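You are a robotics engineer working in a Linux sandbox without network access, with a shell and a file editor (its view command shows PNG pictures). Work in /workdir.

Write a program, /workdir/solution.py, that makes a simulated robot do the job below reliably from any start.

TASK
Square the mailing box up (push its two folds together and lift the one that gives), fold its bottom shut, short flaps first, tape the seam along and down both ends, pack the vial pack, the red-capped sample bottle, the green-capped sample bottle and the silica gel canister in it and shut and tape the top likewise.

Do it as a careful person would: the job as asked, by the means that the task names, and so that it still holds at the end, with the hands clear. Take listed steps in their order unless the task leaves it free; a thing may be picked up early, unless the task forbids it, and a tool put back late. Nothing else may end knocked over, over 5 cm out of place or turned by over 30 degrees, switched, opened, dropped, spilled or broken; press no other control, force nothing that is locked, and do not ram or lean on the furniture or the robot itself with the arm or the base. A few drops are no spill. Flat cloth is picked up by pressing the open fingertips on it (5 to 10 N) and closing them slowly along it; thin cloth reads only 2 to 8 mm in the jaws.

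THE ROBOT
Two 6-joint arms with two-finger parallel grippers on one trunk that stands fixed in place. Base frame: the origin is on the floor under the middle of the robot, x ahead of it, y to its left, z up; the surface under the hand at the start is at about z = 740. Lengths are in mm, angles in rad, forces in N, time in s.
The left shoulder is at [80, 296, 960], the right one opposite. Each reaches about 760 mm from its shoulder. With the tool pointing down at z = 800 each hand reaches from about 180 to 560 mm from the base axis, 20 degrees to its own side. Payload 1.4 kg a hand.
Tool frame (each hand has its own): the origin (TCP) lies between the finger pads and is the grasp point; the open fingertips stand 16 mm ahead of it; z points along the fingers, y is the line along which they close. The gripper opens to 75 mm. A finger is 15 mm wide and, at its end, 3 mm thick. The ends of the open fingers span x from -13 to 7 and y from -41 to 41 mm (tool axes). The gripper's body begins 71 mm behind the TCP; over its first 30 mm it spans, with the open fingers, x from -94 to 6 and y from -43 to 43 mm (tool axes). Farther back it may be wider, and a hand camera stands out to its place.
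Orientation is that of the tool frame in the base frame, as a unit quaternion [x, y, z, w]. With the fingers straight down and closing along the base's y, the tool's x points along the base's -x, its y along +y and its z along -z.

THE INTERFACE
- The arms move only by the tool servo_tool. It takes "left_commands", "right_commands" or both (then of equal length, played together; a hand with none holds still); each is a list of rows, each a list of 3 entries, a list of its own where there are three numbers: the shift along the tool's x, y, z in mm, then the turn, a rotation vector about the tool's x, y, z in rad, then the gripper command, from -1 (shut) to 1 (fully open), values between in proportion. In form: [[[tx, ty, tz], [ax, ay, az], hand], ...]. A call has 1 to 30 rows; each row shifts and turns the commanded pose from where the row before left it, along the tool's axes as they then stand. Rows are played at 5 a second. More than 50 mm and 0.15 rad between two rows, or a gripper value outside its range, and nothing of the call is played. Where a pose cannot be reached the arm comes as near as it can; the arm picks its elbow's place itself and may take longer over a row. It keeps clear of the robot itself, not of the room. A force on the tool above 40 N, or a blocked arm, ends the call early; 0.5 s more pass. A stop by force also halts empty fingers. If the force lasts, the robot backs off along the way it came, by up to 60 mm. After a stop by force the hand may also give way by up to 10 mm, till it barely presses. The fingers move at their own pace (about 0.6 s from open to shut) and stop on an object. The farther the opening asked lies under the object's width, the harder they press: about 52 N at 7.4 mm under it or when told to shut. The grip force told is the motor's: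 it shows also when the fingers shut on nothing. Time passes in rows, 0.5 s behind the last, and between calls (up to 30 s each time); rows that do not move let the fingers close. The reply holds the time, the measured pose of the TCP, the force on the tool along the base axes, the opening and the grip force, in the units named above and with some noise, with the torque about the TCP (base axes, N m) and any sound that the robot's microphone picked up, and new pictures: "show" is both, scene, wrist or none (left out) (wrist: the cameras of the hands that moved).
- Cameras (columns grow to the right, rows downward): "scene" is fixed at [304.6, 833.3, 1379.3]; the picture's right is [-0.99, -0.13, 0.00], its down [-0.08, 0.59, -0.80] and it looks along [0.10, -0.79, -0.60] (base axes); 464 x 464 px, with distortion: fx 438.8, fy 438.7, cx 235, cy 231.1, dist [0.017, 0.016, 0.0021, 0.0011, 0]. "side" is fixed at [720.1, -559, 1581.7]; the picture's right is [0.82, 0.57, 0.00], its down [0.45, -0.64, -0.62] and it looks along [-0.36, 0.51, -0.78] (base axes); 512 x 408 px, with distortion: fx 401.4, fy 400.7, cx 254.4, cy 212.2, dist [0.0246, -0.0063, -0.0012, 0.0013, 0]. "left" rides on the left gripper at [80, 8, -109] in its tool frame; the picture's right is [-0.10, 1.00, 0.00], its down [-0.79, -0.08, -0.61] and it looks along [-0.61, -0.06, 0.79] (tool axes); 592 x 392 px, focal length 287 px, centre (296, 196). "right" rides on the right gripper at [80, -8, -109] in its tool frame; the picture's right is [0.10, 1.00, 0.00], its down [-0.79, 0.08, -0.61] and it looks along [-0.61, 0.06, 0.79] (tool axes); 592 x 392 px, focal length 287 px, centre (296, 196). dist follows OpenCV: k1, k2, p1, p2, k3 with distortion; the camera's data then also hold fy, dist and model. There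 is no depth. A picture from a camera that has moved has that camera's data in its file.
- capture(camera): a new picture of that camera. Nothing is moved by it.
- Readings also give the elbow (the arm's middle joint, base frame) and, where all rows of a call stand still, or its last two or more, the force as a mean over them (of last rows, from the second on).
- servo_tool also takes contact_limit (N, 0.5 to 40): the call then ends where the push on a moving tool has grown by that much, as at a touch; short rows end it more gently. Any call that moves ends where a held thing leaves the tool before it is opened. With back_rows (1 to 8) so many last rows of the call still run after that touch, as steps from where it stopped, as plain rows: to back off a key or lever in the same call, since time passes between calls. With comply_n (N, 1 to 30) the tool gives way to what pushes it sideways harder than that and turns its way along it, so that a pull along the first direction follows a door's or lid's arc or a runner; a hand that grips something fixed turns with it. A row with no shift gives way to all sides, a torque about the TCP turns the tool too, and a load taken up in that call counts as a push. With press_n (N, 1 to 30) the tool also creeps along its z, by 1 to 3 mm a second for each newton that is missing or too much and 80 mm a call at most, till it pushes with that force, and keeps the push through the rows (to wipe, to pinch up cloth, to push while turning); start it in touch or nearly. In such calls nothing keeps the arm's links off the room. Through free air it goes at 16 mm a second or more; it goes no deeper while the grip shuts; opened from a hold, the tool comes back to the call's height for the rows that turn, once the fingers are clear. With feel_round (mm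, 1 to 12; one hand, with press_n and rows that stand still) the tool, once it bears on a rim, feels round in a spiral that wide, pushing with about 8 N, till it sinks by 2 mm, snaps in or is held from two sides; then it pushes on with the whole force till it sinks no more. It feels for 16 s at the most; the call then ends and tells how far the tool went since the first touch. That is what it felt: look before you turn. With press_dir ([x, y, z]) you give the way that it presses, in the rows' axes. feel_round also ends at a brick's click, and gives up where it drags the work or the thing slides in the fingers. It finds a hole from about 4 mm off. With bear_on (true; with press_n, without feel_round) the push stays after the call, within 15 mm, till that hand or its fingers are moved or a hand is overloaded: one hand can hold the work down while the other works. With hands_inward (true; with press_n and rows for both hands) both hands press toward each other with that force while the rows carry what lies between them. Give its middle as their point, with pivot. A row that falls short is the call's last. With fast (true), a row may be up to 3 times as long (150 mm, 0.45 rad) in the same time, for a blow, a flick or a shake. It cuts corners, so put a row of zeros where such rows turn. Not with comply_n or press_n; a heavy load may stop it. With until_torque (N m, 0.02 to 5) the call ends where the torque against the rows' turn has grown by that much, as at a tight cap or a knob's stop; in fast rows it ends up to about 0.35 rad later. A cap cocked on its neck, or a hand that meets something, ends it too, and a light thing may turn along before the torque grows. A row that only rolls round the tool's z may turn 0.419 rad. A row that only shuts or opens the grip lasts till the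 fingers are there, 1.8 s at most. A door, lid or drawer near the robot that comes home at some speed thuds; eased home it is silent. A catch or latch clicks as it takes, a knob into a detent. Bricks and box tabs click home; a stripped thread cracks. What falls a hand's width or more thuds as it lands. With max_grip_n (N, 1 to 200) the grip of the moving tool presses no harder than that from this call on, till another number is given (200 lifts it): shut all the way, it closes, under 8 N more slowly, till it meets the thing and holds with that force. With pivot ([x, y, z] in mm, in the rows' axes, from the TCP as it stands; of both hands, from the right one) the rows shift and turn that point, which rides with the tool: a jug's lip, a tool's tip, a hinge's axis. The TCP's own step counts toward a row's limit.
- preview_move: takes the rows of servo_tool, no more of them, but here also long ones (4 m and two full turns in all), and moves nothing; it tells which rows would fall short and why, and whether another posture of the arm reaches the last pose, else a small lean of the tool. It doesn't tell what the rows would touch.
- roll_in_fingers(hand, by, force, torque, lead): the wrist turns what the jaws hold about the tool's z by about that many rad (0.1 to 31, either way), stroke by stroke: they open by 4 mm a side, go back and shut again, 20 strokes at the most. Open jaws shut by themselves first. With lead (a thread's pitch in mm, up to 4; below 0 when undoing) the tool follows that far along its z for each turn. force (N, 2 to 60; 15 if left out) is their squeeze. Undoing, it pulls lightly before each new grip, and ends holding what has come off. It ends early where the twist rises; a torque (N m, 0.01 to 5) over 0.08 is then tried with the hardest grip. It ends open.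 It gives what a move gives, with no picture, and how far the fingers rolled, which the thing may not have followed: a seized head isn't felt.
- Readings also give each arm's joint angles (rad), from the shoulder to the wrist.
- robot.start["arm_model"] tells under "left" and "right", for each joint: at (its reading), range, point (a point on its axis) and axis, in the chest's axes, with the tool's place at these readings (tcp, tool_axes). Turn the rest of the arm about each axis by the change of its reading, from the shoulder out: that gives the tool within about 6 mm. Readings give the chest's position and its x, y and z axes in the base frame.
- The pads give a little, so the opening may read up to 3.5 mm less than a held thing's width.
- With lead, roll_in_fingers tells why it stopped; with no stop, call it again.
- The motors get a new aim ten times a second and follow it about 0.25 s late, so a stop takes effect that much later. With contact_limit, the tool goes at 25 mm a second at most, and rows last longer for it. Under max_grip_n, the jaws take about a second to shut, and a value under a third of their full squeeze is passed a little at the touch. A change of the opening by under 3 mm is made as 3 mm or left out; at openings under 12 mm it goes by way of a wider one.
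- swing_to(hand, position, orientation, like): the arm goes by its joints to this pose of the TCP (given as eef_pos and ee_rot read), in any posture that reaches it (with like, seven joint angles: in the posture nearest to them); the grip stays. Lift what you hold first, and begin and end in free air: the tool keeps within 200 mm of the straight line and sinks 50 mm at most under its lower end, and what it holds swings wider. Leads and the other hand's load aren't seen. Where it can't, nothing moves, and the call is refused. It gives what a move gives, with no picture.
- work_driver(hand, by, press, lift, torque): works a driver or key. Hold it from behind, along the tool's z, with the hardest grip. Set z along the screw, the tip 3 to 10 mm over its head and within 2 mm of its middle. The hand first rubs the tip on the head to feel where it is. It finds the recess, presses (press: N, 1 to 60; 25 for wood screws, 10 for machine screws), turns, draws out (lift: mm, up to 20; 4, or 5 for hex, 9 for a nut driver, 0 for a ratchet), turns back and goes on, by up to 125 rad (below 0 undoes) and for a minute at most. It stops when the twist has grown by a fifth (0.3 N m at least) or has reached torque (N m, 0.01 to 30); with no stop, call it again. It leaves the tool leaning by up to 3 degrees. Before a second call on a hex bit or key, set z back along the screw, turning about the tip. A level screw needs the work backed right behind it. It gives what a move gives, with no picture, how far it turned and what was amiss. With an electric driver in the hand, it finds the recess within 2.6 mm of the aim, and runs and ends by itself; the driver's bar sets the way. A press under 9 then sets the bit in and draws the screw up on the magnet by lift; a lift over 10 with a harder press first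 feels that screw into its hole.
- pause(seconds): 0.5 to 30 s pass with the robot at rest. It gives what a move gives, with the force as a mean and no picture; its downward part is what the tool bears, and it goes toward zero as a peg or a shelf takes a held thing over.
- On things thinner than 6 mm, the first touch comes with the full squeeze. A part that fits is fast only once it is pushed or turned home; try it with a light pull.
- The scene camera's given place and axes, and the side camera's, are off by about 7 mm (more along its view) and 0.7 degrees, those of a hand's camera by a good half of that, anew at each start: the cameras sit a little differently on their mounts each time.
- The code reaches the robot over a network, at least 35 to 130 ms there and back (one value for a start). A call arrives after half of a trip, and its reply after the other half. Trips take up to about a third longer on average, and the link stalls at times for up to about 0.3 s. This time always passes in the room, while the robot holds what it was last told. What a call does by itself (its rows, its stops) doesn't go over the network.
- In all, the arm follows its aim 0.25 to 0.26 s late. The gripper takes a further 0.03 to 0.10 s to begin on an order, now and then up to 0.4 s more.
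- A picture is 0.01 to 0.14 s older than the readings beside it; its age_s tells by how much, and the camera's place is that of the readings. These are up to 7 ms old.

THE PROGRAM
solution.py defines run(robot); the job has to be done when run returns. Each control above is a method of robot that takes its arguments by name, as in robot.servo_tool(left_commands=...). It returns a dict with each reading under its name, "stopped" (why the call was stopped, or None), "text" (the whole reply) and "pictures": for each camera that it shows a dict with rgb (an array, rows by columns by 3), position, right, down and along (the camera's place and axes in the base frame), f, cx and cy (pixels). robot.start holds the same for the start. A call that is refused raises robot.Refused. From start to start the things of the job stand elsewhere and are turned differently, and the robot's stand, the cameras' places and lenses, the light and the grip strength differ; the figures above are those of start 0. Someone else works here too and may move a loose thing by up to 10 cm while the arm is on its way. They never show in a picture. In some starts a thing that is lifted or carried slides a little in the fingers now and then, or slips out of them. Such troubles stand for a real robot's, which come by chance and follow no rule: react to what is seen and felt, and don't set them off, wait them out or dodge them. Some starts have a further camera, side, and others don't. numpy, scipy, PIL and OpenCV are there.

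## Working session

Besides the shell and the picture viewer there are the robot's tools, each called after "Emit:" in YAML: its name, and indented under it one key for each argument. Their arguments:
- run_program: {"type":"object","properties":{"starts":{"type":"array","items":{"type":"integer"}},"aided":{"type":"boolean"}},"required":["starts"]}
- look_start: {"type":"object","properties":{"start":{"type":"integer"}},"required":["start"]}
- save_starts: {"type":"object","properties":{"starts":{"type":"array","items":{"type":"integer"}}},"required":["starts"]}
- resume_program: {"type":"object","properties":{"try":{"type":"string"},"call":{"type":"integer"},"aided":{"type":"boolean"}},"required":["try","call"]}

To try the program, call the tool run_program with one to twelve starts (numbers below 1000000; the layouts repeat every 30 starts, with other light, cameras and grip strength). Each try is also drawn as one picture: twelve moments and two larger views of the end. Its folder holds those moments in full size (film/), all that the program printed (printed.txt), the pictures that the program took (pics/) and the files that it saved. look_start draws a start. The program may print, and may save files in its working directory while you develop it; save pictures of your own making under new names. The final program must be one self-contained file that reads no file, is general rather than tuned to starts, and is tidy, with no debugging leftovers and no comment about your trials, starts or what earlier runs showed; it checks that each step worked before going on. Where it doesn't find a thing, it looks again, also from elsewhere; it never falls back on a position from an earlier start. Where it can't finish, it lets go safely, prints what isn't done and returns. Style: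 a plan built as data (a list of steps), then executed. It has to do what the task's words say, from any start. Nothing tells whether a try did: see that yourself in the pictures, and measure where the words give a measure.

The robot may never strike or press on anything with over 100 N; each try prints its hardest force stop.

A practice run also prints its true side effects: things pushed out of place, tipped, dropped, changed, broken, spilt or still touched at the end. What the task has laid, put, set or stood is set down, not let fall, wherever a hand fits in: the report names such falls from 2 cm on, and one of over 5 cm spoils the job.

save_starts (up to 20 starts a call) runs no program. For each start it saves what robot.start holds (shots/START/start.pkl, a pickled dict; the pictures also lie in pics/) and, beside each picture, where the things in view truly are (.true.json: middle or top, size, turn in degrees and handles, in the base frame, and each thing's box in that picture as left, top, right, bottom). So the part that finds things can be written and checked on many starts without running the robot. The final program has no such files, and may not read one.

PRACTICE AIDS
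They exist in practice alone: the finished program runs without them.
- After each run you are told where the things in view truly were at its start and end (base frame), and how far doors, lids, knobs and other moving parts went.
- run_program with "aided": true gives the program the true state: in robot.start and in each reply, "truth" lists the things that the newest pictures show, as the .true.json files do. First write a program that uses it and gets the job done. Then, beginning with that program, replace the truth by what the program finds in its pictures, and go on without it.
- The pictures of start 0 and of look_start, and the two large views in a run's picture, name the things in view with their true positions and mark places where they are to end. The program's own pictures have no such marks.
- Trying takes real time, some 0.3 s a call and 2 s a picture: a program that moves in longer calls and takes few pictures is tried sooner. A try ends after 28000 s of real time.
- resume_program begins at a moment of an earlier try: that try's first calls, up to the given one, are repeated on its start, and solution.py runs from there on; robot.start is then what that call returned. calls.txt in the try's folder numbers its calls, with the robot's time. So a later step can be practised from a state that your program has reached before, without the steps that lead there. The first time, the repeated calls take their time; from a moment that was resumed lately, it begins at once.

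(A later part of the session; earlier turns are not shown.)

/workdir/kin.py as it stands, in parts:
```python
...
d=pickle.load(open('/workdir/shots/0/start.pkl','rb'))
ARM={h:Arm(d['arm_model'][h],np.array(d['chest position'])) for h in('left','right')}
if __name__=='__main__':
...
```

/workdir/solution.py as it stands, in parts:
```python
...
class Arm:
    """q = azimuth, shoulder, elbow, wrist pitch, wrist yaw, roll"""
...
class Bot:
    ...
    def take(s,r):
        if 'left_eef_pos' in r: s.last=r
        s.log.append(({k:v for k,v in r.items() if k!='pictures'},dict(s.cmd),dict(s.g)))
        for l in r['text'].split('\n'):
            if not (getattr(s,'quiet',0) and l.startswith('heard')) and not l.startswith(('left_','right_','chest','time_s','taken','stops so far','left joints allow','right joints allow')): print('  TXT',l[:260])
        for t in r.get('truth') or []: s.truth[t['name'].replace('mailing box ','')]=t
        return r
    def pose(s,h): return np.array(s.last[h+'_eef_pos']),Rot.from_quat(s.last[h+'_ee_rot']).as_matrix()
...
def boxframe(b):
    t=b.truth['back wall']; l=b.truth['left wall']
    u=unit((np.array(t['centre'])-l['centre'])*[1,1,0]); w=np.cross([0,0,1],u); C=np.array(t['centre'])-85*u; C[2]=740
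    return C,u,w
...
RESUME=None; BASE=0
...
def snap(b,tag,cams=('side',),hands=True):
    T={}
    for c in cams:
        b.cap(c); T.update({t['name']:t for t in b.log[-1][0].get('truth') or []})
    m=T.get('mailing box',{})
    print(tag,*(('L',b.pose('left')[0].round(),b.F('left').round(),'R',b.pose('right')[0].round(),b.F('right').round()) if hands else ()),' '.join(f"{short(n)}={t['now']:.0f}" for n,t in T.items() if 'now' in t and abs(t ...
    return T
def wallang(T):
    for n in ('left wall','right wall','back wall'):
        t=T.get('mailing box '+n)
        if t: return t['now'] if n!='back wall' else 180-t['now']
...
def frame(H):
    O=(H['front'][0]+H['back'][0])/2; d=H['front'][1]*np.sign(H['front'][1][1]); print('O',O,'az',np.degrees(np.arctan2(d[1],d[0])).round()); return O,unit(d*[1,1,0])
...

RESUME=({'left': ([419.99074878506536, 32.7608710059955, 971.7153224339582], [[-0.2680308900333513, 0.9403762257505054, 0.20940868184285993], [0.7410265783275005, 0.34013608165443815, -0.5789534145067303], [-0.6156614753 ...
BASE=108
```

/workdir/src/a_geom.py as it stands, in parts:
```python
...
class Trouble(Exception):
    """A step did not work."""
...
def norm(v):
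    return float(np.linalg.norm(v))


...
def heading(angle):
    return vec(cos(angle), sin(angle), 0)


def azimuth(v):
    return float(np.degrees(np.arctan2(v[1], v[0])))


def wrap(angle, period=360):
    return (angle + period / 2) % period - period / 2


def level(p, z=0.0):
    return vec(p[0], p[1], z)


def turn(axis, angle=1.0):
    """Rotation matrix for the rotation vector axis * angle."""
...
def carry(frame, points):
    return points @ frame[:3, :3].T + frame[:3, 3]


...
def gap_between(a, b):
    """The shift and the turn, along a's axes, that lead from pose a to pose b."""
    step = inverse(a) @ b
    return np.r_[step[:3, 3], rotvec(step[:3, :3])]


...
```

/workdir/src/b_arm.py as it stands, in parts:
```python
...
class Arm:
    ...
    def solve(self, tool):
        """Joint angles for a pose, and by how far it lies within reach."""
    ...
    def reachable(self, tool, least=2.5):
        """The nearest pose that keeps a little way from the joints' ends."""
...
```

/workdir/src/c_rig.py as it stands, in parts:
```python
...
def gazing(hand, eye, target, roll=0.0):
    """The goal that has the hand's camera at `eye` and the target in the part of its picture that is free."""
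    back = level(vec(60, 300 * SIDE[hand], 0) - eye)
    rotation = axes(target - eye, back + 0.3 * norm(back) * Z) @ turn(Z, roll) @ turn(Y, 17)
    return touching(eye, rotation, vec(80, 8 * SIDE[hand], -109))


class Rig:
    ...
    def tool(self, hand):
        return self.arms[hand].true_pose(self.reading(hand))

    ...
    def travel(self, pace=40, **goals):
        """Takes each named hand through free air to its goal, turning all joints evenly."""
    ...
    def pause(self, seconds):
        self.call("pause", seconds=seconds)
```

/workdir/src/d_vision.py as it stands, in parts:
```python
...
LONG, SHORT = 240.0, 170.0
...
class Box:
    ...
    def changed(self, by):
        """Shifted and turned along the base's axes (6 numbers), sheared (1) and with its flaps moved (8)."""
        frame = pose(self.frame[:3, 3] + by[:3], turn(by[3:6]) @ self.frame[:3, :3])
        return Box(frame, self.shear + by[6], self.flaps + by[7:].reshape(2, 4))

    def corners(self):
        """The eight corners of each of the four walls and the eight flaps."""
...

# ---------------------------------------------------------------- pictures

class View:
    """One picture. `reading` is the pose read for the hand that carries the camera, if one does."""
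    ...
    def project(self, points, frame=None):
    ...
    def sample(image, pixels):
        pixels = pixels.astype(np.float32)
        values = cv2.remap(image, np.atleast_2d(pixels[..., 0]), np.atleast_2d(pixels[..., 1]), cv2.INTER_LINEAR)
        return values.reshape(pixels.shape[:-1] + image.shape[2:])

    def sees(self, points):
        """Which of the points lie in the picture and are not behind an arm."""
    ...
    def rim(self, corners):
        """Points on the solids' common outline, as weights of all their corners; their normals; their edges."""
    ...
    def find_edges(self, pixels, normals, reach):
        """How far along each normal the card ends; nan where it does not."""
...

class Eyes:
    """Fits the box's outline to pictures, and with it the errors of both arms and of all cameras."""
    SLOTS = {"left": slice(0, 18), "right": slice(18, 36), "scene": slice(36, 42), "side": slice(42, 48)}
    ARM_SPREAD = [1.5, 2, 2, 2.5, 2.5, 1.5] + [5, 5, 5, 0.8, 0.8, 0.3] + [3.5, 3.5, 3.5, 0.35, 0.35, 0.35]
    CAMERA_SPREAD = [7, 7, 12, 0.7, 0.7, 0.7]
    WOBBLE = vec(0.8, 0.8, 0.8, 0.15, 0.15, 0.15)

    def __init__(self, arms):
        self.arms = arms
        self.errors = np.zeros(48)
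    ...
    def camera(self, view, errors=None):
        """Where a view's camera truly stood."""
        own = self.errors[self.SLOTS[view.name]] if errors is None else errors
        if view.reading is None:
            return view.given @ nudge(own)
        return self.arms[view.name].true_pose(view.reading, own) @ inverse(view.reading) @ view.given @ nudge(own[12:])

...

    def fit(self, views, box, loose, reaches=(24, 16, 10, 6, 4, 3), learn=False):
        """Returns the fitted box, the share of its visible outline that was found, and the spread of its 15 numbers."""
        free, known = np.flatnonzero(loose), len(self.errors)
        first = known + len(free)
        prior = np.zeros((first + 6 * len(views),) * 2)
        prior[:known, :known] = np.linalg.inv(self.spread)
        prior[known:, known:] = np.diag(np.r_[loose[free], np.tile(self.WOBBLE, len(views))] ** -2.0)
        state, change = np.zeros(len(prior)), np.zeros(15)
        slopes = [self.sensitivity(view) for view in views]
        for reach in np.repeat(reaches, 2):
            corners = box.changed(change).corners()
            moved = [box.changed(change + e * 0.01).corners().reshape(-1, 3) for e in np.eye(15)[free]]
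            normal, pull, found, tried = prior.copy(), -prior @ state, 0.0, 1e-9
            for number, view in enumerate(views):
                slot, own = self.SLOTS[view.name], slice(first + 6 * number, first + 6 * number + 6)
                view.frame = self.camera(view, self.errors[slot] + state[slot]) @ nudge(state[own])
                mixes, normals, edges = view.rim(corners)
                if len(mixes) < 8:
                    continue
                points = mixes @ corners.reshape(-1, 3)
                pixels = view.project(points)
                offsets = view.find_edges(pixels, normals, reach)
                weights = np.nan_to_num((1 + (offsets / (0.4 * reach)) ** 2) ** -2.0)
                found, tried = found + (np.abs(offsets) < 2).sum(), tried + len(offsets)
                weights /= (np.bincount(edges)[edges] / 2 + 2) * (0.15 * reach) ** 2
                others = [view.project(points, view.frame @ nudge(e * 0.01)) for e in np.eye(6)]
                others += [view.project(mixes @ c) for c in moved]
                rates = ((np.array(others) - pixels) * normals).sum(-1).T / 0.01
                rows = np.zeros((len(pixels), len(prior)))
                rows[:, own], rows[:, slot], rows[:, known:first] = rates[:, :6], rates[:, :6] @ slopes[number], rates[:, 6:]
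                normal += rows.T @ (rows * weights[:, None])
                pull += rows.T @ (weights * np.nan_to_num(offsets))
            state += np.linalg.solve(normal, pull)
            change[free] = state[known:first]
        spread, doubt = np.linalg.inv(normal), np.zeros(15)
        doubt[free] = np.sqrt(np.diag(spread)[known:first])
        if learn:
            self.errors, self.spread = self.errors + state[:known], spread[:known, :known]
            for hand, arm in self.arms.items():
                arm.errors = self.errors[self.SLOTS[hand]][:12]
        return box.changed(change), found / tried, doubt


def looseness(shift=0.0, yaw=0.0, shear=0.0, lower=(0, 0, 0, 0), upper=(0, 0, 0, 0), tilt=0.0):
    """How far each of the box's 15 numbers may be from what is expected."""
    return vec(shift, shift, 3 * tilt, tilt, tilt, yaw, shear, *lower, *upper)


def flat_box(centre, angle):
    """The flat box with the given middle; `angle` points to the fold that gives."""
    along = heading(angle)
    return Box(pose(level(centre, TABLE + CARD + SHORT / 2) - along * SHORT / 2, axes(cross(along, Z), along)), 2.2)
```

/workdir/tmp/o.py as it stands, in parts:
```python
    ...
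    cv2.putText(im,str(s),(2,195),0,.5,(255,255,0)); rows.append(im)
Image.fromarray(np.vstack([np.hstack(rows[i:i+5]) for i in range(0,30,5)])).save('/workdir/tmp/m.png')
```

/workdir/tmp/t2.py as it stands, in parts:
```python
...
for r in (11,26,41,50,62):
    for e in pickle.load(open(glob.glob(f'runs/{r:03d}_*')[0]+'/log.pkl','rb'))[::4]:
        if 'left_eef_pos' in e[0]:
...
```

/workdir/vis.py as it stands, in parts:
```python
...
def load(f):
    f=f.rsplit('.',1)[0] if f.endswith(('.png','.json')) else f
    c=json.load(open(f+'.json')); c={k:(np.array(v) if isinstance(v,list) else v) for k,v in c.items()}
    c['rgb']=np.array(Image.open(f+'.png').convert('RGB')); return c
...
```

```bash
cd /workdir && python3 - <<'E'
s=open('src/d_vision.py').read()
s=s.replace('''    def fit(self, views, box, loose, reaches=(24, 16, 10, 6, 4, 3), learn=False):
        """Returns the fitted box, the share of its visible outline that was found, and the spread of its 15 numbers."""
''','''    def fit(self, views, box, loose, reaches=(24, 16, 10, 6, 4, 3)):
''')
s=s.replace('''            normal, pull, found, tried = prior.copy(), -prior @ state, 0.0, 1e-9
''','''            normal, pull, counts = prior.copy(), -prior @ state, np.zeros((len(views), 2))
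''')
s=s.replace('''                found, tried = found + (np.abs(offsets) < 2).sum(), tried + len(offsets)
''','''                counts[number] = (np.abs(offsets) < 2).sum(), len(offsets)
''')
s=s.replace('''        if learn:
            self.errors, self.spread = self.errors + state[:known], spread[:known, :known]
            for hand, arm in self.arms.items():
                arm.errors = self.errors[self.SLOTS[hand]][:12]
        return box.changed(change), found / tried, doubt
''','''        return Fit(box.changed(change), counts[:, 0].sum() / max(counts[:, 1].sum(), 40), counts, doubt,
                   self.errors + state[:known], spread[:known, :known])

    def learn(self, fit):
        self.errors, self.spread = fit.errors, fit.spread
        for hand, arm in self.arms.items():
            arm.errors = self.errors[self.SLOTS[hand]][:12]
''')
s=s.replace('''class Eyes:
''','''Fit = namedtuple("Fit", "box share counts doubt errors spread")
Fit.__doc__ = "The fitted box, the share of its outline that was found, each view's (found, visible) points, and the spreads."


class Eyes:
''')
s+='''class Chart:
    """A grid of 5 mm cells on the table, onto which pictures are laid."""
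    CELL = 5.0
    XY = np.stack(np.meshgrid(np.arange(50, 901, CELL), np.arange(-800, 801, CELL), indexing="ij"), -1)

    @classmethod
    def lay(cls, view, image, height):
        """The image's values on the cells at that height, and which of the cells the view sees."""
        points = np.dstack([cls.XY, np.full(cls.XY.shape[:2], height)])
        return view.sample(image, view.project(points)), view.sees(points)


def spot_flat_box(views):
    """Roughly where the flat box lies: the tan patch that best matches its outline."""
    layers = [Chart.lay(view, view.tan, TABLE + 10) for view in views]
    evidence = sum((2 * tan - 1) * seen for tan, seen in layers) / np.maximum(sum(seen for _, seen in layers), 1)
    offsets = np.stack(np.meshgrid(*[np.arange(-280, 281, Chart.CELL)] * 2, indexing="ij"), -1)
    best = (0, None)
    for angle in range(-180, 0, 5):
        beyond = (np.abs(offsets @ turn(Z, angle)[:2, :2]) - vec(205, 136)).max(-1)
        scores = cv2.filter2D(evidence, -1, np.select([beyond < 0, beyond < 30], [1.0, -1.0]), borderType=cv2.BORDER_CONSTANT)
        cell = np.unravel_index(scores.argmax(), scores.shape)
        if scores[cell] > best[0]:
            best = (scores[cell], flat_box(Chart.XY[cell], angle))
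    if best[0] < 2000:
        raise Trouble("the flat box is not in sight")
    return best[1]


def flat_place(box):
    """The middle of the flat box, and the azimuth of the fold that gives."""
    return level(box.frame[:3, 3] + box.frame[:3, 0] * SHORT / 2, TABLE), azimuth(box.frame[:3, 0])


def right_way_round(views, box):
    """The slots between the upper flaps lie off the middle, away from the fold that gives."""
    centre, angle = flat_place(box)
    grid = np.stack(np.meshgrid(np.arange(-52, -17.0), np.r_[-125:-60:5, 65:130:5], [11.0], indexing="ij"), -1)[:, :, 0]

    def slot_darkness(way):
        points, darkness = carry(pose(centre, turn(Z, way)), grid), []
        for view in views:
            seen = view.sees(points).all(0)
            if seen.sum() > 5:
                profile = view.sample(view.colour[..., 0], view.project(points))[:, seen].mean(1)
                darkness.append(1 - profile.min() / np.median(profile))
        return np.mean(darkness or [0])

    return flat_box(centre, max((angle, angle + 180), key=slot_darkness))


'''
open('src/d_vision.py','w').write(s)
E
cat > src/f_job.py <<'E'
# ---------------------------------------------------------------- the job's state, and looking

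VIEWPOINTS = [(150, 160, 960, -90), (210, 340, 1060, -120), (450, 160, 1060, -90),
              (510, 220, 1000, 120), (150, 220, 1060, 120), (230, 220, 1100, 0)]


class Job:
    def __init__(self, robot):
        self.rig = Rig(robot)
        self.box = None


def mirrored(hand, x, y, z):
    """A place given for the left hand, or its mirror image for the right."""
    return vec(x, y * SIDE[hand], z)


def aside(hand):
    return Goal(pose(mirrored(hand, 300, 520, 1000), turn(Z, 45 * SIDE[hand]) @ DOWN))


def survey(job):
    """Finds the flat box, and learns the arms' and cameras' errors from pictures of it."""
    rig = job.rig
    rig.travel(**{hand: gazing(hand, mirrored(hand, 200, 330, 1130), vec(430, 0, TABLE))._replace(grip=OPEN) for hand in HANDS})
    views = [rig.view(name) for name in (*rig.fixed, *HANDS)]
    box = rig.eyes.fit(views, spot_flat_box(views), looseness(25, 6), (40, 24, 16, 10, 6, 4)).box
    box = right_way_round(views, box)
    target = np.clip(flat_place(box)[0], vec(380, -90, 0), vec(500, 90, TABLE))
    for x, y, z, roll in VIEWPOINTS:
        rig.travel(**{hand: gazing(hand, mirrored(hand, x, y, z), target, roll * SIDE[hand]) for hand in HANDS})
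        rig.pause(0.5)
        views += [rig.view(hand) for hand in HANDS]
    fit = rig.eyes.fit(views, box, looseness(25, 6), (40, 24, 16, 10, 6, 4, 3, 3))
    if fit.share < 0.8 or (fit.counts[:, 0] < 0.5 * fit.counts[:, 1] - 10).any():
        raise Trouble("the pictures of the flat box do not agree")
    rig.eyes.learn(fit)
    job.box = fit.box


E
cat > src/z_plan.py <<'E'
# ---------------------------------------------------------------- the plan

Step = namedtuple("Step", "name act arguments tries", defaults=((), 3))
PLAN = [
    Step("find the flat box", survey),
]


def execute(job, steps):
    for number, step in enumerate(steps):
        for _ in range(step.tries):
            try:
                step.act(job, *step.arguments)
                break
            except Trouble as trouble:
                print(f"{step.name}: {trouble}")
        else:
            print("Not done:", "; ".join(step.name for step in steps[number:]))
            return


def run(robot):
    execute(Job(robot), PLAN)
E
cat > src/dev.py <<'E'


# ================= DEV =================
import pickle, base64, time, traceback
np.set_printoptions(precision=1,suppress=True,linewidth=220)
LOG=[]; SNAP=[]; TR={}; VIEWS=[]; BASE=0; RESUME=None; ONLY=None; UPTO=None; FITS=[]
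def _pack(o):
    if isinstance(o,Spy): return {'__spy':1}
    if isinstance(o,tuple) and hasattr(o,'_fields'): return {'__nt':type(o).__name__,'v':[_pack(x) for x in o]}
    if isinstance(o,dict): return {k:_pack(v) for k,v in o.items() if k not in('pictures','truth')}
    if isinstance(o,(list,tuple)): return type(o)(_pack(x) for x in o)
    if hasattr(o,'__dict__') and type(o).__name__ in globals(): return {'__c':type(o).__name__,'v':_pack(o.__dict__)}
    return o
def _unpack(o,spy):
    if isinstance(o,dict):
        if '__spy' in o: return spy
        if '__nt' in o: return globals()[o['__nt']](*[_unpack(x,spy) for x in o['v']])
        if '__c' in o:
            x=object.__new__(globals()[o['__c']]); x.__dict__.update(_unpack(o['v'],spy)); return x
        return {k:_unpack(v,spy) for k,v in o.items()}
    if isinstance(o,(list,tuple)): return type(o)(_unpack(x,spy) for x in o)
    return o
class Spy:
    def __init__(s,r): s._r=r; s.start=r.start; s.Refused=r.Refused; s._take('start',r.start)
    def _take(s,n,r):
        LOG.append((n,{k:v for k,v in r.items() if k not in('pictures','arm_model')},JOB and dict(JOB.rig.aim)))
        for t in r.get('truth') or []: TR[t['name'].replace('mailing box ','')]=dict(t,at=len(LOG))
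        if r.get('stopped'): print('  !stop',BASE+len(LOG)-1,r['stopped'][:150])
    def __getattr__(s,n):
        def f(**k):
            try: r=getattr(s._r,n)(**k)
            except s.Refused: LOG.append((n,{},None)); raise
            s._take(n,r); return r
        return f
JOB=None
_view=Rig.view
def _v(self,name):
    v=_view(self,name); v.no=BASE+len(LOG)-1; VIEWS.append((v.no,name,v.reading,self.reply.get(name+'_width'),v.balls,self.eyes.errors.copy())); return v
Rig.view=_v
_fit=Eyes.fit
def _f(self,views,box,loose,*a,**k):
    r=_fit(self,views,box,loose,*a,**k); FITS.append(([getattr(v,'no',0) for v in views],_pack(box),loose,_pack(r.box),r.share,r.counts)); return r
Eyes.fit=_f
def sh(n): return ''.join(w[0] for w in n.split())
def truebox():
    """true frame origin and long axis from the newest truth"""
    m=TR.get('mailing box'); k=max((TR[n] for n in('back wall','left wall','right wall') if n in TR),key=lambda t:t['at'],default=None)
    if not m or not k: return None
    fl=max((TR[n] for n in('front bottom flap','front top flap','back bottom flap','back top flap') if n in TR),key=lambda t:t['at'])
    z=-vec(*k['axis']) if 0 else vec(*k['axis']); x=heading(m['yaw']) if abs(fl['axis'][2])<.05 else vec(*fl['axis']); return vec(*m['centre']),x,z
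def T(tag='',cams=None):
    if JOB is None: return
    for c in (JOB.rig.fixed if cams is None else cams): JOB.rig.view(c)
    tell(tag)
def tell(tag=''):
    b=JOB.box; o=''; t=truebox() if TR else None
    if b is not None:
        o=f"box {b.frame[:3,3].round()} az{azimuth(b.frame[:3,0]):.0f} sh{b.shear:.0f} fl{b.flaps[1].round()}"
        if t:
            w=b.corners()[:4].mean(1)[[0,2]]; e=min((t[0]-x for x in w),key=norm); o+=f" err{e.round()} {wrap(azimuth(t[1])-azimuth(b.frame[:3,0]),180):.1f}"
    print(f"[{BASE+len(LOG)-1} t{JOB.rig.reply['time_s']:.0f}] {tag}",o,' '.join(f"{sh(n)}={t['now']:.0f}" for n,t in TR.items() if 'now' in t and abs(t['now'])>3 and n not in('right wall','back wall')))
def run(robot):
    global JOB
    spy=Spy(robot); first=0; t0=time.time()
    if RESUME: name,st,tr=pickle.loads(base64.b64decode(RESUME)); JOB=_unpack(st,spy); TR.update({k:dict(v,at=0) for k,v in tr.items()}); first=[s.name for s in PLAN].index(name) if name else 0; JOB.rig.eyes.arms=JOB.rig.arms
    else: JOB=Job(spy)
    steps=PLAN[first:]
    if UPTO: steps=steps[:[UPTO in s.name for s in steps].index(True)+1]
    def wrapstep(s):
        def act(job,*a):
            SNAP.append((BASE+len(LOG)-1,s.name,_pack(job),dict(TR)))
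            r=s.act(job,*a); tell(s.name[:22]); return r
        return s._replace(act=act)
    try:
        if ONLY: globals()[ONLY](JOB)
        else: execute(JOB,[wrapstep(s) for s in steps])
        SNAP.append((BASE+len(LOG)-1,PLAN[first+len(steps)].name if first+len(steps)<len(PLAN) and not ONLY else None,_pack(JOB),dict(TR)))
    except Exception: print(traceback.format_exc()[-900:])
    finally: pickle.dump(dict(log=LOG,snap=SNAP,views=VIEWS,fits=FITS,base=BASE),open('log.pkl','wb')); print('real',round(time.time()-t0),'s',len(VIEWS),'pics')
E
cat > bd <<'E'
#!/usr/bin/env python3
"""bd [final] [run=N[:start] from=namepart|end[#k]] [upto=namepart] [x=file only=fn]"""
import sys,glob,pickle,base64,py_compile
A=dict(a.split('=',1) if '=' in a else (a,1) for a in sys.argv[1:])
s=''.join(open(f).read() for f in sorted(glob.glob('/workdir/src/?_*.py')))
if 'final' not in A:
    s+=open('/workdir/src/dev.py').read()
    if 'x' in A: s+=open(A['x']).read()
    if 'only' in A: s+=f"\nONLY={A['only']!r}\n"
    if 'upto' in A: s+=f"\nUPTO={A['upto']!r}\n"
    if 'run' in A:
        d=glob.glob(f"/workdir/runs/{int(A['run']):03d}_*")[0]; L=pickle.load(open(d+'/log.pkl','rb')); f,*k=A['from'].split('#')
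        n,name,st,tr=L['snap'][-1] if f=='end' else [x for x in L['snap'] if x[1] and f in x[1]][int(k[0]) if k else 0]
        name=A.get('as',name)
        print('resume',d.split('/')[-1],n,name,'|',open(d+'/calls.txt').read().split('\n')[n-1][:80])
        s+=f"\nRESUME={base64.b64encode(pickle.dumps((name,st,tr)))!r}\nBASE={n}\n"
open('/workdir/solution.py','w').write(s); py_compile.compile('/workdir/solution.py',doraise=True)
E
chmod +x bd; ./bd; cat > tmp/dv.py <<'E'
import pickle,json,glob,sys,time,os
for f in sorted(glob.glob('/workdir/src/?_*.py'))+['/workdir/src/dev.py']: exec(compile(open(f).read(),f,'exec'))
arms={h:Arm(h) for h in HANDS}
def rd(st,h): return pose(st[h+'_eef_pos'],Rotation.from_quat(st[h+'_ee_rot']).as_matrix())
def mkview(st,n,pic):
    balls=np.vstack([arms[h].balls(rd(st,h),st[h+'_width']) for h in HANDS if h!=n])
    return View(n,pic,rd(st,n) if n in HANDS else None,st.get(n+'_width'),balls)
def shot(s):
    st=pickle.load(open(f'/workdir/shots/{s}/start.pkl','rb')); T={}
    for f in glob.glob(f'/workdir/shots/{s}/pics/*.true.json'):
        for t in json.load(open(f))['things']: T[t['name'].replace('mailing box ','')]=t
    return st,T,[mkview(st,n,p) for n,p in st['pictures'].items()]
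def rundir(r): return glob.glob(f'/workdir/runs/{int(r):03d}_*')[0]
class Run:
    def __init__(s,r):
        s.d=rundir(r); s.__dict__.update(pickle.load(open(s.d+'/log.pkl','rb'))); s.V={v[0]:v for v in s.views}
        fs=sorted(f for f in glob.glob(s.d+'/pics/*.png') if '/000_' not in f); fs=fs[len(fs)-len(s.views):]; s.files=dict(zip(s.V,fs))
    def view(s,no,cal=True):
        _,name,reading,w,balls,err=s.V[no]; f=s.files[no]; assert name in f,(f,name); c=json.load(open(f[:-4]+'.json')); c['rgb']=cv2.imread(f)[...,::-1].copy()
        v=View(name,c,reading,w,balls); v.no=no
        if cal: E=Eyes({h:Arm(h) for h in HANDS}); E.errors=err; v.frame=E.camera(v)
        return v
    def truth(s,upto=10**9):
        T={}
        for e in s.log[:upto-s.base+1]:
            for t in e[1].get('truth') or []: T[t['name'].replace('mailing box ','')]=t
        return T
    def job(s,k=-1):
        j=_unpack(s.snap[k][2],None); j.rig.eyes.arms=j.rig.arms; return j
def draw(v,box,k=2):
    im=cv2.resize(v.rgb,None,fx=k,fy=k,interpolation=cv2.INTER_CUBIC)
    c=box.corners() if isinstance(box,Box) else box; m,n,e=v.rim(c)
    if len(m):
        px=v.project(m@c.reshape(-1,3)); o=v.find_edges(px,n,3)
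        for p,x in zip(px,o): cv2.circle(im,tuple(((p+.5)*k-.5).round().astype(int)),max(1,k//2+1),(0,255,0) if abs(x)<1 else (255,255,0) if abs(x)<3 else (255,0,0),-1)
    return im
def mont(ims,cols,sc=1,out='/workdir/tmp/m.png'):
    h=max(i.shape[0] for i in ims); w=max(i.shape[1] for i in ims); W=np.zeros((h*((len(ims)+cols-1)//cols),w*cols,3),np.uint8)
    for k,i in enumerate(ims): W[k//cols*h:k//cols*h+i.shape[0],k%cols*w:k%cols*w+i.shape[1]]=i
    cv2.imwrite(out,cv2.resize(W,None,fx=sc,fy=sc,interpolation=cv2.INTER_AREA)[...,::-1])
def trueflat(T):
    m=T.get('mailing box')
    if m: return flat_box(vec(*m['centre'])+85*heading(m['yaw']),m['yaw'])
    k=T['back wall']; a=azimuth(vec(*k['axis']))+90; return flat_box(vec(*k['centre'])-85*heading(a),a)
def clearance(a,b): return (np.linalg.norm(a[:,None,:3]-b[None,:,:3],axis=2)-a[:,None,3]-b[None,:,3]).min()
E
cat > tmp/t1.py <<'E'
exec(open('/workdir/tmp/dv.py').read())
for s in range(30):
    st,T,V=shot(s); b=trueflat(T); E=Eyes(arms); t=time.time(); V=[v for v in V if v.name!='side']
    f=E.fit(V,spot_flat_box(V),looseness(25,6),reaches=(40,24,16,10,6,4)); b2=right_way_round(V,f.box)
    print(s,round(f.share,2),gap_between(b.frame,b2.frame)[[0,2,4]],end=' | ' if s%3<2 else '\n')
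for c in (vec(380,-90,740),vec(500,90,740),vec(380,90,740),vec(500,-90,740)):
    Q={h:[arms[h].solve(arms[h].reachable(gazing(h,mirrored(h,x,y,z),c,r*SIDE[h]).tool))[0] for x,y,z,r in [(200,330,1130,0)]+VIEWPOINTS] for h in HANDS}
    o=[]
    for i in range(6):
        B=[[arms[h].balls(arms[h].tool(Q[h][i]+(Q[h][i+1]-Q[h][i])*f),75) for h in HANDS] for f in np.linspace(0,1,8)]
        o.append((round(min(clearance(*b) for b in B)),round(min((x[:,2]-x[:,3]).min() for b in B for x in b)),round(max((x[:,0]+x[:,3]).max() for b in B for x in b))))
    print(o)
E
python3 tmp/t1.py
```

```text
0 1.0 [ 0.8 -2.5 -0.3] | 1 0.99 [ 3.6 13.6  0.6] | 2 0.98 [ 1.6 -7.3 -0.5]
3 0.99 [-1.2 -1.  -0.3] | 4 0.98 [-0.4 -2.6  0.6] | 5 1.0 [ -4.2 -11.2  -0.3]
6 0.97 [ 1.9  2.7 -0.2] | 7 0.98 [-2.3 -4.1 -0.5] | 8 0.95 [-6.6 -8.7 -0.2]
9 0.99 [ 1.2 -3.  -0.8] | 10 1.0 [-1.6  0.8 -0.9] | 11 0.98 [ 5.6 -1.4  1. ]
12 0.99 [ 1.3  0.6 -0.3] | 13 0.89 [-22.4  -2.6   0.4] | 14 0.98 [-4.6  7.6  0.6]
15 0.99 [-0.6 -0.1  0.1] | 16 0.99 [-0.1  3.5 -0. ] | 17 0.99 [1.8 0.4 0.4]
18 0.95 [-2.9 -0.7  0. ] | 19 1.0 [ 1.1 -2.6 -0.2] | 20 1.0 [-1.2  1.6 -0.1]
21 0.96 [ -5.4 -12.3  -0.3] | 22 0.98 [5.4 0.  0.9] | Traceback (most recent call last):
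  File "/workdir/tmp/t1.py", line 3, in <module>
    st,T,V=shot(s); b=trueflat(T); E=Eyes(arms); t=time.time(); V=[v for v in V if v.name!='side']
                      ~~~~~~~~^^^
  File "<string>", line 44, in trueflat
KeyError: 'back wall'
```

```bash
cd /workdir && sed -i "s/    k=T\['back wall'\]; a=azimuth(vec(\*k\['axis'\]))+90; return flat_box(vec(\*k\['centre'\])-85\*heading(a),a)/    k=T.get('back wall') or T['left wall']; a=azimuth(vec(*k['axis']))+90; return flat_box(vec(*k['centre'])+(-85 if 'back wall' in T else 120)*heading(a),a)/" tmp/dv.py && python3 tmp/t1.py | tail -7
```

```text
3 0.99 [-1.2 -1.  -0.3] | 4 0.98 [-0.4 -2.6  0.6] | 5 1.0 [ -4.2 -11.2  -0.3]
6 0.97 [ 1.9  2.7 -0.2] | 7 0.98 [-2.3 -4.1 -0.5] | 8 0.95 [-6.6 -8.7 -0.2]
9 0.99 [ 1.2 -3.  -0.8] | 10 1.0 [-1.6  0.8 -0.9] | 11 0.98 [ 5.6 -1.4  1. ]
12 0.99 [ 1.3  0.6 -0.3] | 13 0.89 [-22.4  -2.6   0.4] | 14 0.98 [-4.6  7.6  0.6]
15 0.99 [-0.6 -0.1  0.1] | 16 0.99 [-0.1  3.5 -0. ] | 17 0.99 [1.8 0.4 0.4]
18 0.95 [-2.9 -0.7  0. ] | 19 1.0 [ 1.1 -2.6 -0.2] | 20 1.0 [-1.2  1.6 -0.1]
21 0.96 [ -5.4 -12.3  -0.3] | 22 0.98 [5.4 0.  0.9] | Traceback (most recent call last):
  File "/workdir/tmp/t1.py", line 3, in <module>
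    st,T,V=shot(s); b=trueflat(T); E=Eyes(arms); t=time.time(); V=[v for v in V if v.name!='side']
                      ~~~~~~~~^^^
  File "<string>", line 44, in trueflat
KeyError: 'left wall'
```

```bash
cd /workdir && sed -i "s/    st,T,V=shot(s); b=trueflat(T);/    if s==23: continue\n    st,T,V=shot(s); b=trueflat(T);/; s/for s in range(30)/for s in range(23,30)/" tmp/t1.py && python3 tmp/t1.py | tail -7; python3 -c "
exec(open('/workdir/tmp/dv.py').read())
st,T,V=shot(23); print(T.keys()); b=right_way_round(V,Eyes(arms).fit(V,spot_flat_box(V),looseness(25,6),reaches=(40,24,16,10,6,4)).box); print(flat_place(b)); print([(k,t.get('centre')) for k,t in T.items() if 'flap' in k])"
```

```text
24 0.96 [-2.2 -4.1  1. ] | 25 0.96 [ 5.7  2.8 -0.1] | 26 0.96 [0.5 0.8 0.5]
27 0.98 [-2.2 -4.9  0.1] | 28 0.84 [ 9.9 -1.5  0.9] | 29 0.98 [ 3.4 -7.8  0.5]
[(125, 867, 387), (125, 840, 338), (235, 882, 587), (117, 882, 587), (-28, 891, 529), (88, 891, 417)]
[(112, 905, 391), (112, 850, 330), (246, 876, 568), (104, 866, 568), (3, 872, 534), (119, 876, 417)]
[(125, 867, 387), (125, 840, 338), (235, 882, 587), (117, 882, 587), (-28, 891, 529), (88, 891, 417)]
[(112, 905, 391), (112, 850, 330), (246, 876, 568), (104, 866, 568), (3, 872, 534), (119, 876, 417)]
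dict_keys(['vial pack', 'inside', 'red-capped sample bottle', 'green-capped sample bottle', 'silica gel canister', 'blue tape gun', 'right top flap', 'back top flap'])
(array([470. ,  -1.7, 740. ]), -167.3877359620823)
[('right top flap', [369.0, -120.0, 745.0]), ('back top flap', [404.0, -116.0, 752.0])]
```

```bash
cd /workdir && python3 - <<'E'
s=open('src/f_job.py').read()
s=s.replace("(510, 220, 1000, 120), (150, 220, 1060, 120), (230, 220, 1100, 0)]","(510, 220, 1000, 120), (300, 400, 1080, 50), (150, 240, 1060, 120)]")
open('src/f_job.py','w').write(s)
E
sed -i 's/for s in range(23,30)/for s in range(0)/' tmp/t1.py; python3 tmp/t1.py; ./bd
```

```text
[(125, 867, 387), (125, 840, 338), (235, 882, 587), (117, 882, 587), (117, 898, 531), (135, 897, 468)]
[(112, 905, 391), (112, 850, 330), (246, 876, 568), (104, 866, 568), (104, 872, 534), (139, 881, 483)]
[(125, 867, 387), (125, 840, 338), (235, 882, 587), (117, 882, 587), (117, 898, 531), (135, 897, 468)]
[(112, 905, 391), (112, 850, 330), (246, 876, 568), (104, 866, 568), (104, 872, 534), (139, 881, 483)]
```

Emit:
run_program:
  starts: [0,9,13,28]
  aided: true

```text
start 0: the program ran to its end; ended at 50 s after 34 calls; force stops 0; side effects: none; picture: runs/065_start0/film.png
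truly, at the start (base frame, mm): mailing box middle [427.0, 32.0, 742.0], turned -87.0 degrees; vial pack middle [358.0, 258.0, 759.0], turned -87.0 degrees; mailing box inside top [383.0, 30.0, 828.0], turned -87.0 degrees; red-capped sample bottle middle [301.0, -331.0, 775.0], turned -74.0 degrees; green-capped sample bottle middle [554.0, 244.0, 775.0], turned 61.0 degrees; silica gel canister middle [598.0, 375.0, 761.0], turned -93.0 degrees; mailing box back bottom flap middle [341.0, -142.0, 752.0], turned to 0.0 degrees (shut 90.0, open 0.0); mailing box right bottom flap middle [347.0, -177.0, 745.0], turned to -0.0 degrees (shut 90.0, open 0.0); mailing box back wall middle [435.0, -138.0, 752.0], turned to 178.0 degrees (shut 90.0, open 0.0); mailing box right wall middle [437.0, -173.0, 745.0], turned to 2.0 degrees (shut 90.0, open 0.0); mailing box front bottom flap middle [333.0, 28.0, 742.0], turned to 0.0 degrees (shut 90.0, open 0.0); mailing box left bottom flap middle [336.0, 63.0, 749.0], turned to 0.0 degrees (shut 90.0, open 0.0); mailing box left wall middle [426.0, 67.0, 749.0], turned to 2.0 degrees (shut 90.0, open 0.0); mailing box back top flap middle [529.0, -133.0, 752.0], turned to 0.0 degrees (shut 90.0, open 0.0); mailing box right top flap middle [527.0, -169.0, 745.0], turned to -0.0 degrees (shut 90.0, open 0.0); mailing box front top flap middle [521.0, 36.0, 742.0], turned to 0.0 degrees (shut 90.0, open 0.0)
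truly, at the end (base frame, mm): mailing box middle [427.0, 32.0, 742.0], turned -87.0 degrees; vial pack middle [358.0, 258.0, 759.0], turned -87.0 degrees; mailing box inside top [383.0, 30.0, 828.0], turned -87.0 degrees; red-capped sample bottle middle [301.0, -331.0, 775.0], turned -74.0 degrees; green-capped sample bottle middle [554.0, 244.0, 775.0], turned 61.0 degrees; silica gel canister middle [598.0, 375.0, 761.0], turned -93.0 degrees; mailing box right bottom flap middle [347.0, -177.0, 745.0], turned to -0.0 degrees (shut 90.0, open 0.0); mailing box back bottom flap middle [341.0, -142.0, 752.0], turned to 0.0 degrees (shut 90.0, open 0.0); mailing box right wall middle [437.0, -173.0, 745.0], turned to 2.0 degrees (shut 90.0, open 0.0); mailing box left bottom flap middle [336.0, 63.0, 749.0], turned to 0.0 degrees (shut 90.0, open 0.0); mailing box back wall middle [435.0, -138.0, 752.0], turned to 178.0 degrees (shut 90.0, open 0.0); mailing box front bottom flap middle [333.0, 28.0, 742.0], turned to 0.0 degrees (shut 90.0, open 0.0); mailing box left wall middle [426.0, 67.0, 749.0], turned to 2.0 degrees (shut 90.0, open 0.0); mailing box right top flap middle [527.0, -169.0, 745.0], turned to -0.0 degrees (shut 90.0, open 0.0); mailing box back top flap middle [529.0, -133.0, 752.0], turned to 0.0 degrees (shut 90.0, open 0.0); blue tape gun middle [522.0, -384.0, 769.0], turned -16.0 degrees
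truly, parts that move: mailing box back bottom flap turns from 90 (shut) to 0 (open) degrees: 0 at the start, 0 to 0 on the way, 0 at the end; mailing box right bottom flap turns from 90 (shut) to 0 (open) degrees: -0 at the start, -0 to -0 on the way, -0 at the end; mailing box back wall turns from 90 (shut) to 0 (open) degrees: 178 at the start, 178 to 178 on the way, 178 at the end; mailing box right wall turns from 90 (shut) to 0 (open) degrees: 2 at the start, 2 to 2 on the way, 2 at the end; mailing box front bottom flap turns from 90 (shut) to 0 (open) degrees: 0 at the start, 0 to 0 on the way, 0 at the end; mailing box left bottom flap turns from 90 (shut) to 0 (open) degrees: 0 at the start, 0 to 0 on the way, 0 at the end; mailing box left wall turns from 90 (shut) to 0 (open) degrees: 2 at the start, 2 to 2 on the way, 2 at the end; mailing box back top flap turns from 90 (shut) to 0 (open) degrees: 0 at the start, 0 to 0 on the way, 0 at the end
find the flat box: a move was cut short (out of reach)
find the flat box: a move was cut short (out of reach)
find the flat box: a move was cut short (out of reach)
Not done: find the flat box
real 98 s 18 pics

start 9: the program ran to its end; ended at 43 s after 34 calls; force stops 0; side effects: none; picture: runs/065_start9/film.png
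truly, at the start (base frame, mm): mailing box middle [361.0, 100.0, 742.0], turned -74.0 degrees; vial pack middle [440.0, 321.0, 759.0], turned 20.0 degrees; mailing box inside top [318.0, 87.0, 828.0], turned -74.0 degrees; red-capped sample bottle middle [315.0, -251.0, 775.0], turned 160.0 degrees; green-capped sample bottle middle [551.0, 281.0, 775.0], turned 3.0 degrees; silica gel canister middle [327.0, 369.0, 761.0], turned -86.0 degrees; mailing box back bottom flap middle [317.0, -89.0, 752.0], turned to 0.0 degrees (shut 90.0, open 0.0); mailing box front bottom flap middle [271.0, 74.0, 742.0], turned to 0.0 degrees (shut 90.0, open 0.0); mailing box left bottom flap middle [265.0, 109.0, 749.0], turned to 0.0 degrees (shut 90.0, open 0.0); mailing box back wall middle [407.0, -64.0, 752.0], turned to 178.0 degrees (shut 90.0, open 0.0); mailing box left wall middle [351.0, 133.0, 749.0], turned to 2.0 degrees (shut 90.0, open 0.0); mailing box left top flap middle [438.0, 158.0, 749.0], turned to 0.0 degrees (shut 90.0, open 0.0); mailing box front top flap middle [451.0, 125.0, 742.0], turned to 0.0 degrees (shut 90.0, open 0.0); mailing box back top flap middle [498.0, -38.0, 752.0], turned to 0.0 degrees (shut 90.0, open 0.0)
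truly, at the end (base frame, mm): mailing box middle [361.0, 100.0, 742.0], turned -74.0 degrees; vial pack middle [440.0, 321.0, 759.0], turned 20.0 degrees; mailing box inside top [318.0, 87.0, 828.0], turned -74.0 degrees; red-capped sample bottle middle [315.0, -251.0, 775.0], turned 160.0 degrees; green-capped sample bottle middle [551.0, 281.0, 775.0], turned 3.0 degrees; silica gel canister middle [327.0, 369.0, 761.0], turned -86.0 degrees; mailing box left bottom flap middle [265.0, 109.0, 749.0], turned to 0.0 degrees (shut 90.0, open 0.0); mailing box left wall middle [351.0, 133.0, 749.0], turned to 2.0 degrees (shut 90.0, open 0.0); mailing box back bottom flap middle [317.0, -89.0, 752.0], turned to 0.0 degrees (shut 90.0, open 0.0); mailing box front bottom flap middle [271.0, 74.0, 742.0], turned to 0.0 degrees (shut 90.0, open 0.0); mailing box left top flap middle [438.0, 158.0, 749.0], turned to 0.0 degrees (shut 90.0, open 0.0); mailing box right wall middle [417.0, -98.0, 745.0], turned to 2.0 degrees (shut 90.0, open 0.0); mailing box back wall middle [407.0, -64.0, 752.0], turned to 178.0 degrees (shut 90.0, open 0.0); mailing box front top flap middle [451.0, 125.0, 742.0], turned to 0.0 degrees (shut 90.0, open 0.0); blue tape gun middle [444.0, -446.0, 769.0], turned 0.0 degrees; mailing box right top flap middle [504.0, -73.0, 745.0], turned to -0.0 degrees (shut 90.0, open 0.0)
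truly, parts that move: mailing box back bottom flap turns from 90 (shut) to 0 (open) degrees: 0 at the start, 0 to 0 on the way, 0 at the end; mailing box front bottom flap turns from 90 (shut) to 0 (open) degrees: 0 at the start, 0 to 0 on the way, 0 at the end; mailing box left bottom flap turns from 90 (shut) to 0 (open) degrees: 0 at the start, 0 to 0 on the way, 0 at the end; mailing box back wall turns from 90 (shut) to 0 (open) degrees: 178 at the start, 178 to 178 on the way, 178 at the end; mailing box left wall turns from 90 (shut) to 0 (open) degrees: 2 at the start, 2 to 2 on the way, 2 at the end; mailing box left top flap turns from 90 (shut) to 0 (open) degrees: 0 at the start, 0 to 0 on the way, 0 at the end; mailing box front top flap turns from 90 (shut) to 0 (open) degrees: 0 at the start, 0 to 0 on the way, 0 at the end; mailing box back top flap turns from 90 (shut) to 0 (open) degrees: 0 at the start, 0 to 0 on the way, 0 at the end
find the flat box: a move was cut short (out of reach)
find the flat box: a move was cut short (out of reach)
find the flat box: a move was cut short (out of reach)
Not done: find the flat box
real 87 s 18 pics

start 13: the program ran to its end; ended at 50 s after 34 calls; force stops 0; side effects: none; picture: runs/065_start13/film.png
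truly, at the start (base frame, mm): mailing box middle [441.0, 11.0, 742.0], turned -3.0 degrees; vial pack middle [380.0, 309.0, 759.0], turned -81.0 degrees; mailing box inside top [438.0, -34.0, 828.0], turned -3.0 degrees; red-capped sample bottle middle [495.0, -197.0, 775.0], turned 66.0 degrees; green-capped sample bottle middle [311.0, 257.0, 775.0], turned -93.0 degrees; silica gel canister middle [421.0, 194.0, 761.0], turned 66.0 degrees; mailing box left top flap middle [411.0, 103.0, 749.0], turned to 0.0 degrees (shut 90.0, open 0.0); mailing box left bottom flap middle [401.0, -77.0, 749.0], turned to 0.0 degrees (shut 90.0, open 0.0); mailing box left wall middle [406.0, 13.0, 749.0], turned to 2.0 degrees (shut 90.0, open 0.0); mailing box front top flap middle [447.0, 104.0, 742.0], turned to 0.0 degrees (shut 90.0, open 0.0); mailing box front bottom flap middle [436.0, -83.0, 742.0], turned to 0.0 degrees (shut 90.0, open 0.0); mailing box back top flap middle [616.0, 94.0, 752.0], turned to 0.0 degrees (shut 90.0, open 0.0); mailing box back bottom flap middle [605.0, -93.0, 752.0], turned to 0.0 degrees (shut 90.0, open 0.0); mailing box back wall middle [611.0, 1.0, 752.0], turned to 178.0 degrees (shut 90.0, open 0.0); mailing box right top flap middle [651.0, 88.0, 745.0], turned to -0.0 degrees (shut 90.0, open 0.0); mailing box right bottom flap middle [640.0, -91.0, 745.0], turned to -0.0 degrees (shut 90.0, open 0.0)
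truly, at the end (base frame, mm): mailing box middle [441.0, 11.0, 742.0], turned -3.0 degrees; vial pack middle [380.0, 309.0, 759.0], turned -81.0 degrees; mailing box inside top [438.0, -34.0, 828.0], turned -3.0 degrees; red-capped sample bottle middle [495.0, -197.0, 775.0], turned 66.0 degrees; green-capped sample bottle middle [311.0, 257.0, 775.0], turned -93.0 degrees; silica gel canister middle [421.0, 194.0, 761.0], turned 66.0 degrees; mailing box left top flap middle [411.0, 103.0, 749.0], turned to 0.0 degrees (shut 90.0, open 0.0); mailing box left bottom flap middle [401.0, -77.0, 749.0], turned to 0.0 degrees (shut 90.0, open 0.0); mailing box front top flap middle [447.0, 104.0, 742.0], turned to 0.0 degrees (shut 90.0, open 0.0); mailing box front bottom flap middle [436.0, -83.0, 742.0], turned to 0.0 degrees (shut 90.0, open 0.0); mailing box left wall middle [406.0, 13.0, 749.0], turned to 2.0 degrees (shut 90.0, open 0.0); blue tape gun middle [540.0, -474.0, 769.0], turned 17.0 degrees; mailing box back bottom flap middle [605.0, -93.0, 752.0], turned to 0.0 degrees (shut 90.0, open 0.0); mailing box back top flap middle [616.0, 94.0, 752.0], turned to 0.0 degrees (shut 90.0, open 0.0)
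truly, parts that move: mailing box left top flap turns from 90 (shut) to 0 (open) degrees: 0 at the start, 0 to 0 on the way, 0 at the end; mailing box left bottom flap turns from 90 (shut) to 0 (open) degrees: 0 at the start, 0 to 0 on the way, 0 at the end; mailing box left wall turns from 90 (shut) to 0 (open) degrees: 2 at the start, 2 to 2 on the way, 2 at the end; mailing box front top flap turns from 90 (shut) to 0 (open) degrees: 0 at the start, 0 to 0 on the way, 0 at the end; mailing box front bottom flap turns from 90 (shut) to 0 (open) degrees: 0 at the start, 0 to 0 on the way, 0 at the end; mailing box back top flap turns from 90 (shut) to 0 (open) degrees: 0 at the start, 0 to 0 on the way, 0 at the end; mailing box back bottom flap turns from 90 (shut) to 0 (open) degrees: 0 at the start, 0 to 0 on the way, 0 at the end; mailing box back wall turns from 90 (shut) to 0 (open) degrees: 178 at the start, 178 to 178 on the way, 178 at the end
find the flat box: a move was cut short (out of reach)
find the flat box: a move was cut short (out of reach)
find the flat box: a move was cut short (out of reach)
Not done: find the flat box
real 103 s 18 pics

start 28: the program ran to its end; ended at 39 s after 34 calls; force stops 0; side effects: none; picture: runs/065_start28/film.png
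truly, at the start (base frame, mm): mailing box middle [249.0, -208.0, 742.0], turned -140.0 degrees; vial pack middle [472.0, 11.0, 759.0], turned -5.0 degrees; mailing box inside top [220.0, -174.0, 828.0], turned -140.0 degrees; red-capped sample bottle middle [61.0, -519.0, 775.0], turned -11.0 degrees; green-capped sample bottle middle [503.0, -173.0, 775.0], turned -50.0 degrees; silica gel canister middle [356.0, -2.0, 761.0], turned 9.0 degrees; mailing box front top flap middle [309.0, -280.0, 742.0], turned to 0.0 degrees (shut 90.0, open 0.0); mailing box left top flap middle [334.0, -254.0, 749.0], turned to 0.0 degrees (shut 90.0, open 0.0); mailing box back top flap middle [180.0, -390.0, 752.0], turned to 0.0 degrees (shut 90.0, open 0.0); mailing box left wall middle [276.0, -186.0, 749.0], turned to 2.0 degrees (shut 90.0, open 0.0); mailing box back wall middle [119.0, -318.0, 752.0], turned to 178.0 degrees (shut 90.0, open 0.0); packing leaflet middle [460.0, -456.0, 873.0], turned -128.0 degrees; mailing box front bottom flap middle [188.0, -137.0, 742.0], turned to 0.0 degrees (shut 90.0, open 0.0); mailing box left bottom flap middle [218.0, -117.0, 749.0], turned to 0.0 degrees (shut 90.0, open 0.0); mailing box back bottom flap middle [59.0, -246.0, 752.0], turned to 0.0 degrees (shut 90.0, open 0.0)
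truly, at the end (base frame, mm): mailing box middle [249.0, -208.0, 742.0], turned -140.0 degrees; vial pack middle [472.0, 11.0, 759.0], turned -5.0 degrees; mailing box inside top [220.0, -174.0, 828.0], turned -140.0 degrees; red-capped sample bottle middle [61.0, -519.0, 775.0], turned -11.0 degrees; green-capped sample bottle middle [503.0, -173.0, 775.0], turned -50.0 degrees; silica gel canister middle [356.0, -2.0, 761.0], turned 9.0 degrees; mailing box left wall middle [276.0, -186.0, 749.0], turned to 2.0 degrees (shut 90.0, open 0.0); mailing box front top flap middle [309.0, -280.0, 742.0], turned to 0.0 degrees (shut 90.0, open 0.0); mailing box front bottom flap middle [188.0, -137.0, 742.0], turned to 0.0 degrees (shut 90.0, open 0.0); mailing box left top flap middle [334.0, -254.0, 749.0], turned to 0.0 degrees (shut 90.0, open 0.0); mailing box back wall middle [119.0, -318.0, 752.0], turned to 178.0 degrees (shut 90.0, open 0.0); mailing box left bottom flap middle [218.0, -117.0, 749.0], turned to 0.0 degrees (shut 90.0, open 0.0); mailing box back top flap middle [180.0, -390.0, 752.0], turned to 0.0 degrees (shut 90.0, open 0.0); mailing box back bottom flap middle [59.0, -246.0, 752.0], turned to 0.0 degrees (shut 90.0, open 0.0); packing leaflet middle [460.0, -456.0, 873.0], turned -128.0 degrees
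truly, parts that move: mailing box front top flap turns from 90 (shut) to 0 (open) degrees: 0 at the start, 0 to 0 on the way, 0 at the end; mailing box left top flap turns from 90 (shut) to 0 (open) degrees: 0 at the start, 0 to 0 on the way, 0 at the end; mailing box back top flap turns from 90 (shut) to 0 (open) degrees: 0 at the start, 0 to 0 on the way, 0 at the end; mailing box left wall turns from 90 (shut) to 0 (open) degrees: 2 at the start, 2 to 2 on the way, 2 at the end; mailing box back wall turns from 90 (shut) to 0 (open) degrees: 178 at the start, 178 to 178 on the way, 178 at the end; mailing box front bottom flap turns from 90 (shut) to 0 (open) degrees: 0 at the start, 0 to 0 on the way, 0 at the end; mailing box left bottom flap turns from 90 (shut) to 0 (open) degrees: 0 at the start, 0 to 0 on the way, 0 at the end; mailing box back bottom flap turns from 90 (shut) to 0 (open) degrees: 0 at the start, 0 to 0 on the way, 0 at the end
find the flat box: a move was cut short (out of reach)
find the flat box: a move was cut short (out of reach)
find the flat box: a move was cut short (out of reach)
Not done: find the flat box
real 86 s 18 pics
```

```bash
cd /workdir; python3 - <<'E'
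import pickle
L=pickle.load(open('runs/065_start0/log.pkl','rb'))
for i,(n,r,a) in enumerate(L['log'][:14]):
    print(i,n,r.get('time_s'),[l[:420] for l in r['text'].split('\n') if not l.startswith(('left_','right_','chest','time_s','taken','stops so far'))][:3] if n=='servo_tool' else '')
print(L['log'][11][1]['text'])
E
cat runs/065_start0/calls.txt | head -5; ls runs/065_start0/pics | head -20
```

```text
0 start 0.0 
1 servo_tool 3.1 ["left joints allow a turn about the tool's z of: [2.094, -1.571]", "right joints allow a turn about the tool's z of: [1.745, -2.094]"]
2 capture None 
3 capture None 
4 capture None 
5 capture None 
6 servo_tool 7.7 ["left joints allow a turn about the tool's z of: [2.793, -1.571]", "right joints allow a turn about the tool's z of: [1.396, -2.793]"]
7 pause 8.8 
8 capture None 
9 capture None 
10 servo_tool 14.7 ["left hand out of reach, approached as far as the arm can: row 23 (row 23: the arm would meet the robot's body; short by 10.0 mm and 0.14 rad)", "left joints allow a turn about the tool's z of: [1.222, 0.0]", "right joints allow a turn about the tool's z of: [0.0, -1.396]"]
11 servo_tool 19.0 ["left joints allow a turn about the tool's z of: [1.745, -1.396]", "right joints allow a turn about the tool's z of: [1.571, -2.094]"]
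12 swing_to 19.8 
13 swing_to 20.6 
time_s: 19.0
left_eef_pos: [292.0, 273.7, 1046.3]
left_ee_rot: [-0.217, 0.888, -0.405, 0.015]
left_contact_force: [-1.2, 0.4, -1.0]
left_ft_torque: [-0.04, -0.04, 0.05]
left_width: 75.0
left_grip_force: 0.0
left_joint angles: [-0.431, 0.009, 0.0, 1.799, 1.501, 0.749, -0.026]
left_elbow: [80.2, 308.9, 1224.0]
right_eef_pos: [293.5, -274.7, 1048.0]
right_ee_rot: [0.216, 0.891, 0.399, 0.027]
right_contact_force: [-0.8, -0.1, -0.6]
right_ft_torque: [0.02, -0.04, -0.03]
right_width: 75.0
right_grip_force: 0.1
right_joint angles: [-0.433, -0.007, 0.0, 1.798, 1.485, 0.756, -0.014]
right_elbow: [77.1, -307.9, 1224.1]
left joints allow a turn about the tool's z of: [1.745, -1.396]
right joints allow a turn about the tool's z of: [1.571, -2.094]
chest position: [-0.0, 0.0, 959.8]
chest axes: [[1.0, 0.0, 0.0], [0.0, 1.0, 0.0], [0.0, 0.0, 1.0]]
1 3.1 s servo_tool
2 3.2 s capture
3 3.3 s capture
4 3.5 s capture
5 3.6 s capture
000_left.json
000_left.png
000_right.json
000_right.png
000_scene.json
000_scene.png
000_side.json
000_side.png
002_scene.json
002_scene.png
003_side.json
003_side.png
004_left.json
004_left.png
005_right.json
005_right.png
009_left.json
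009_left.png
010_right.json
010_right.png
```

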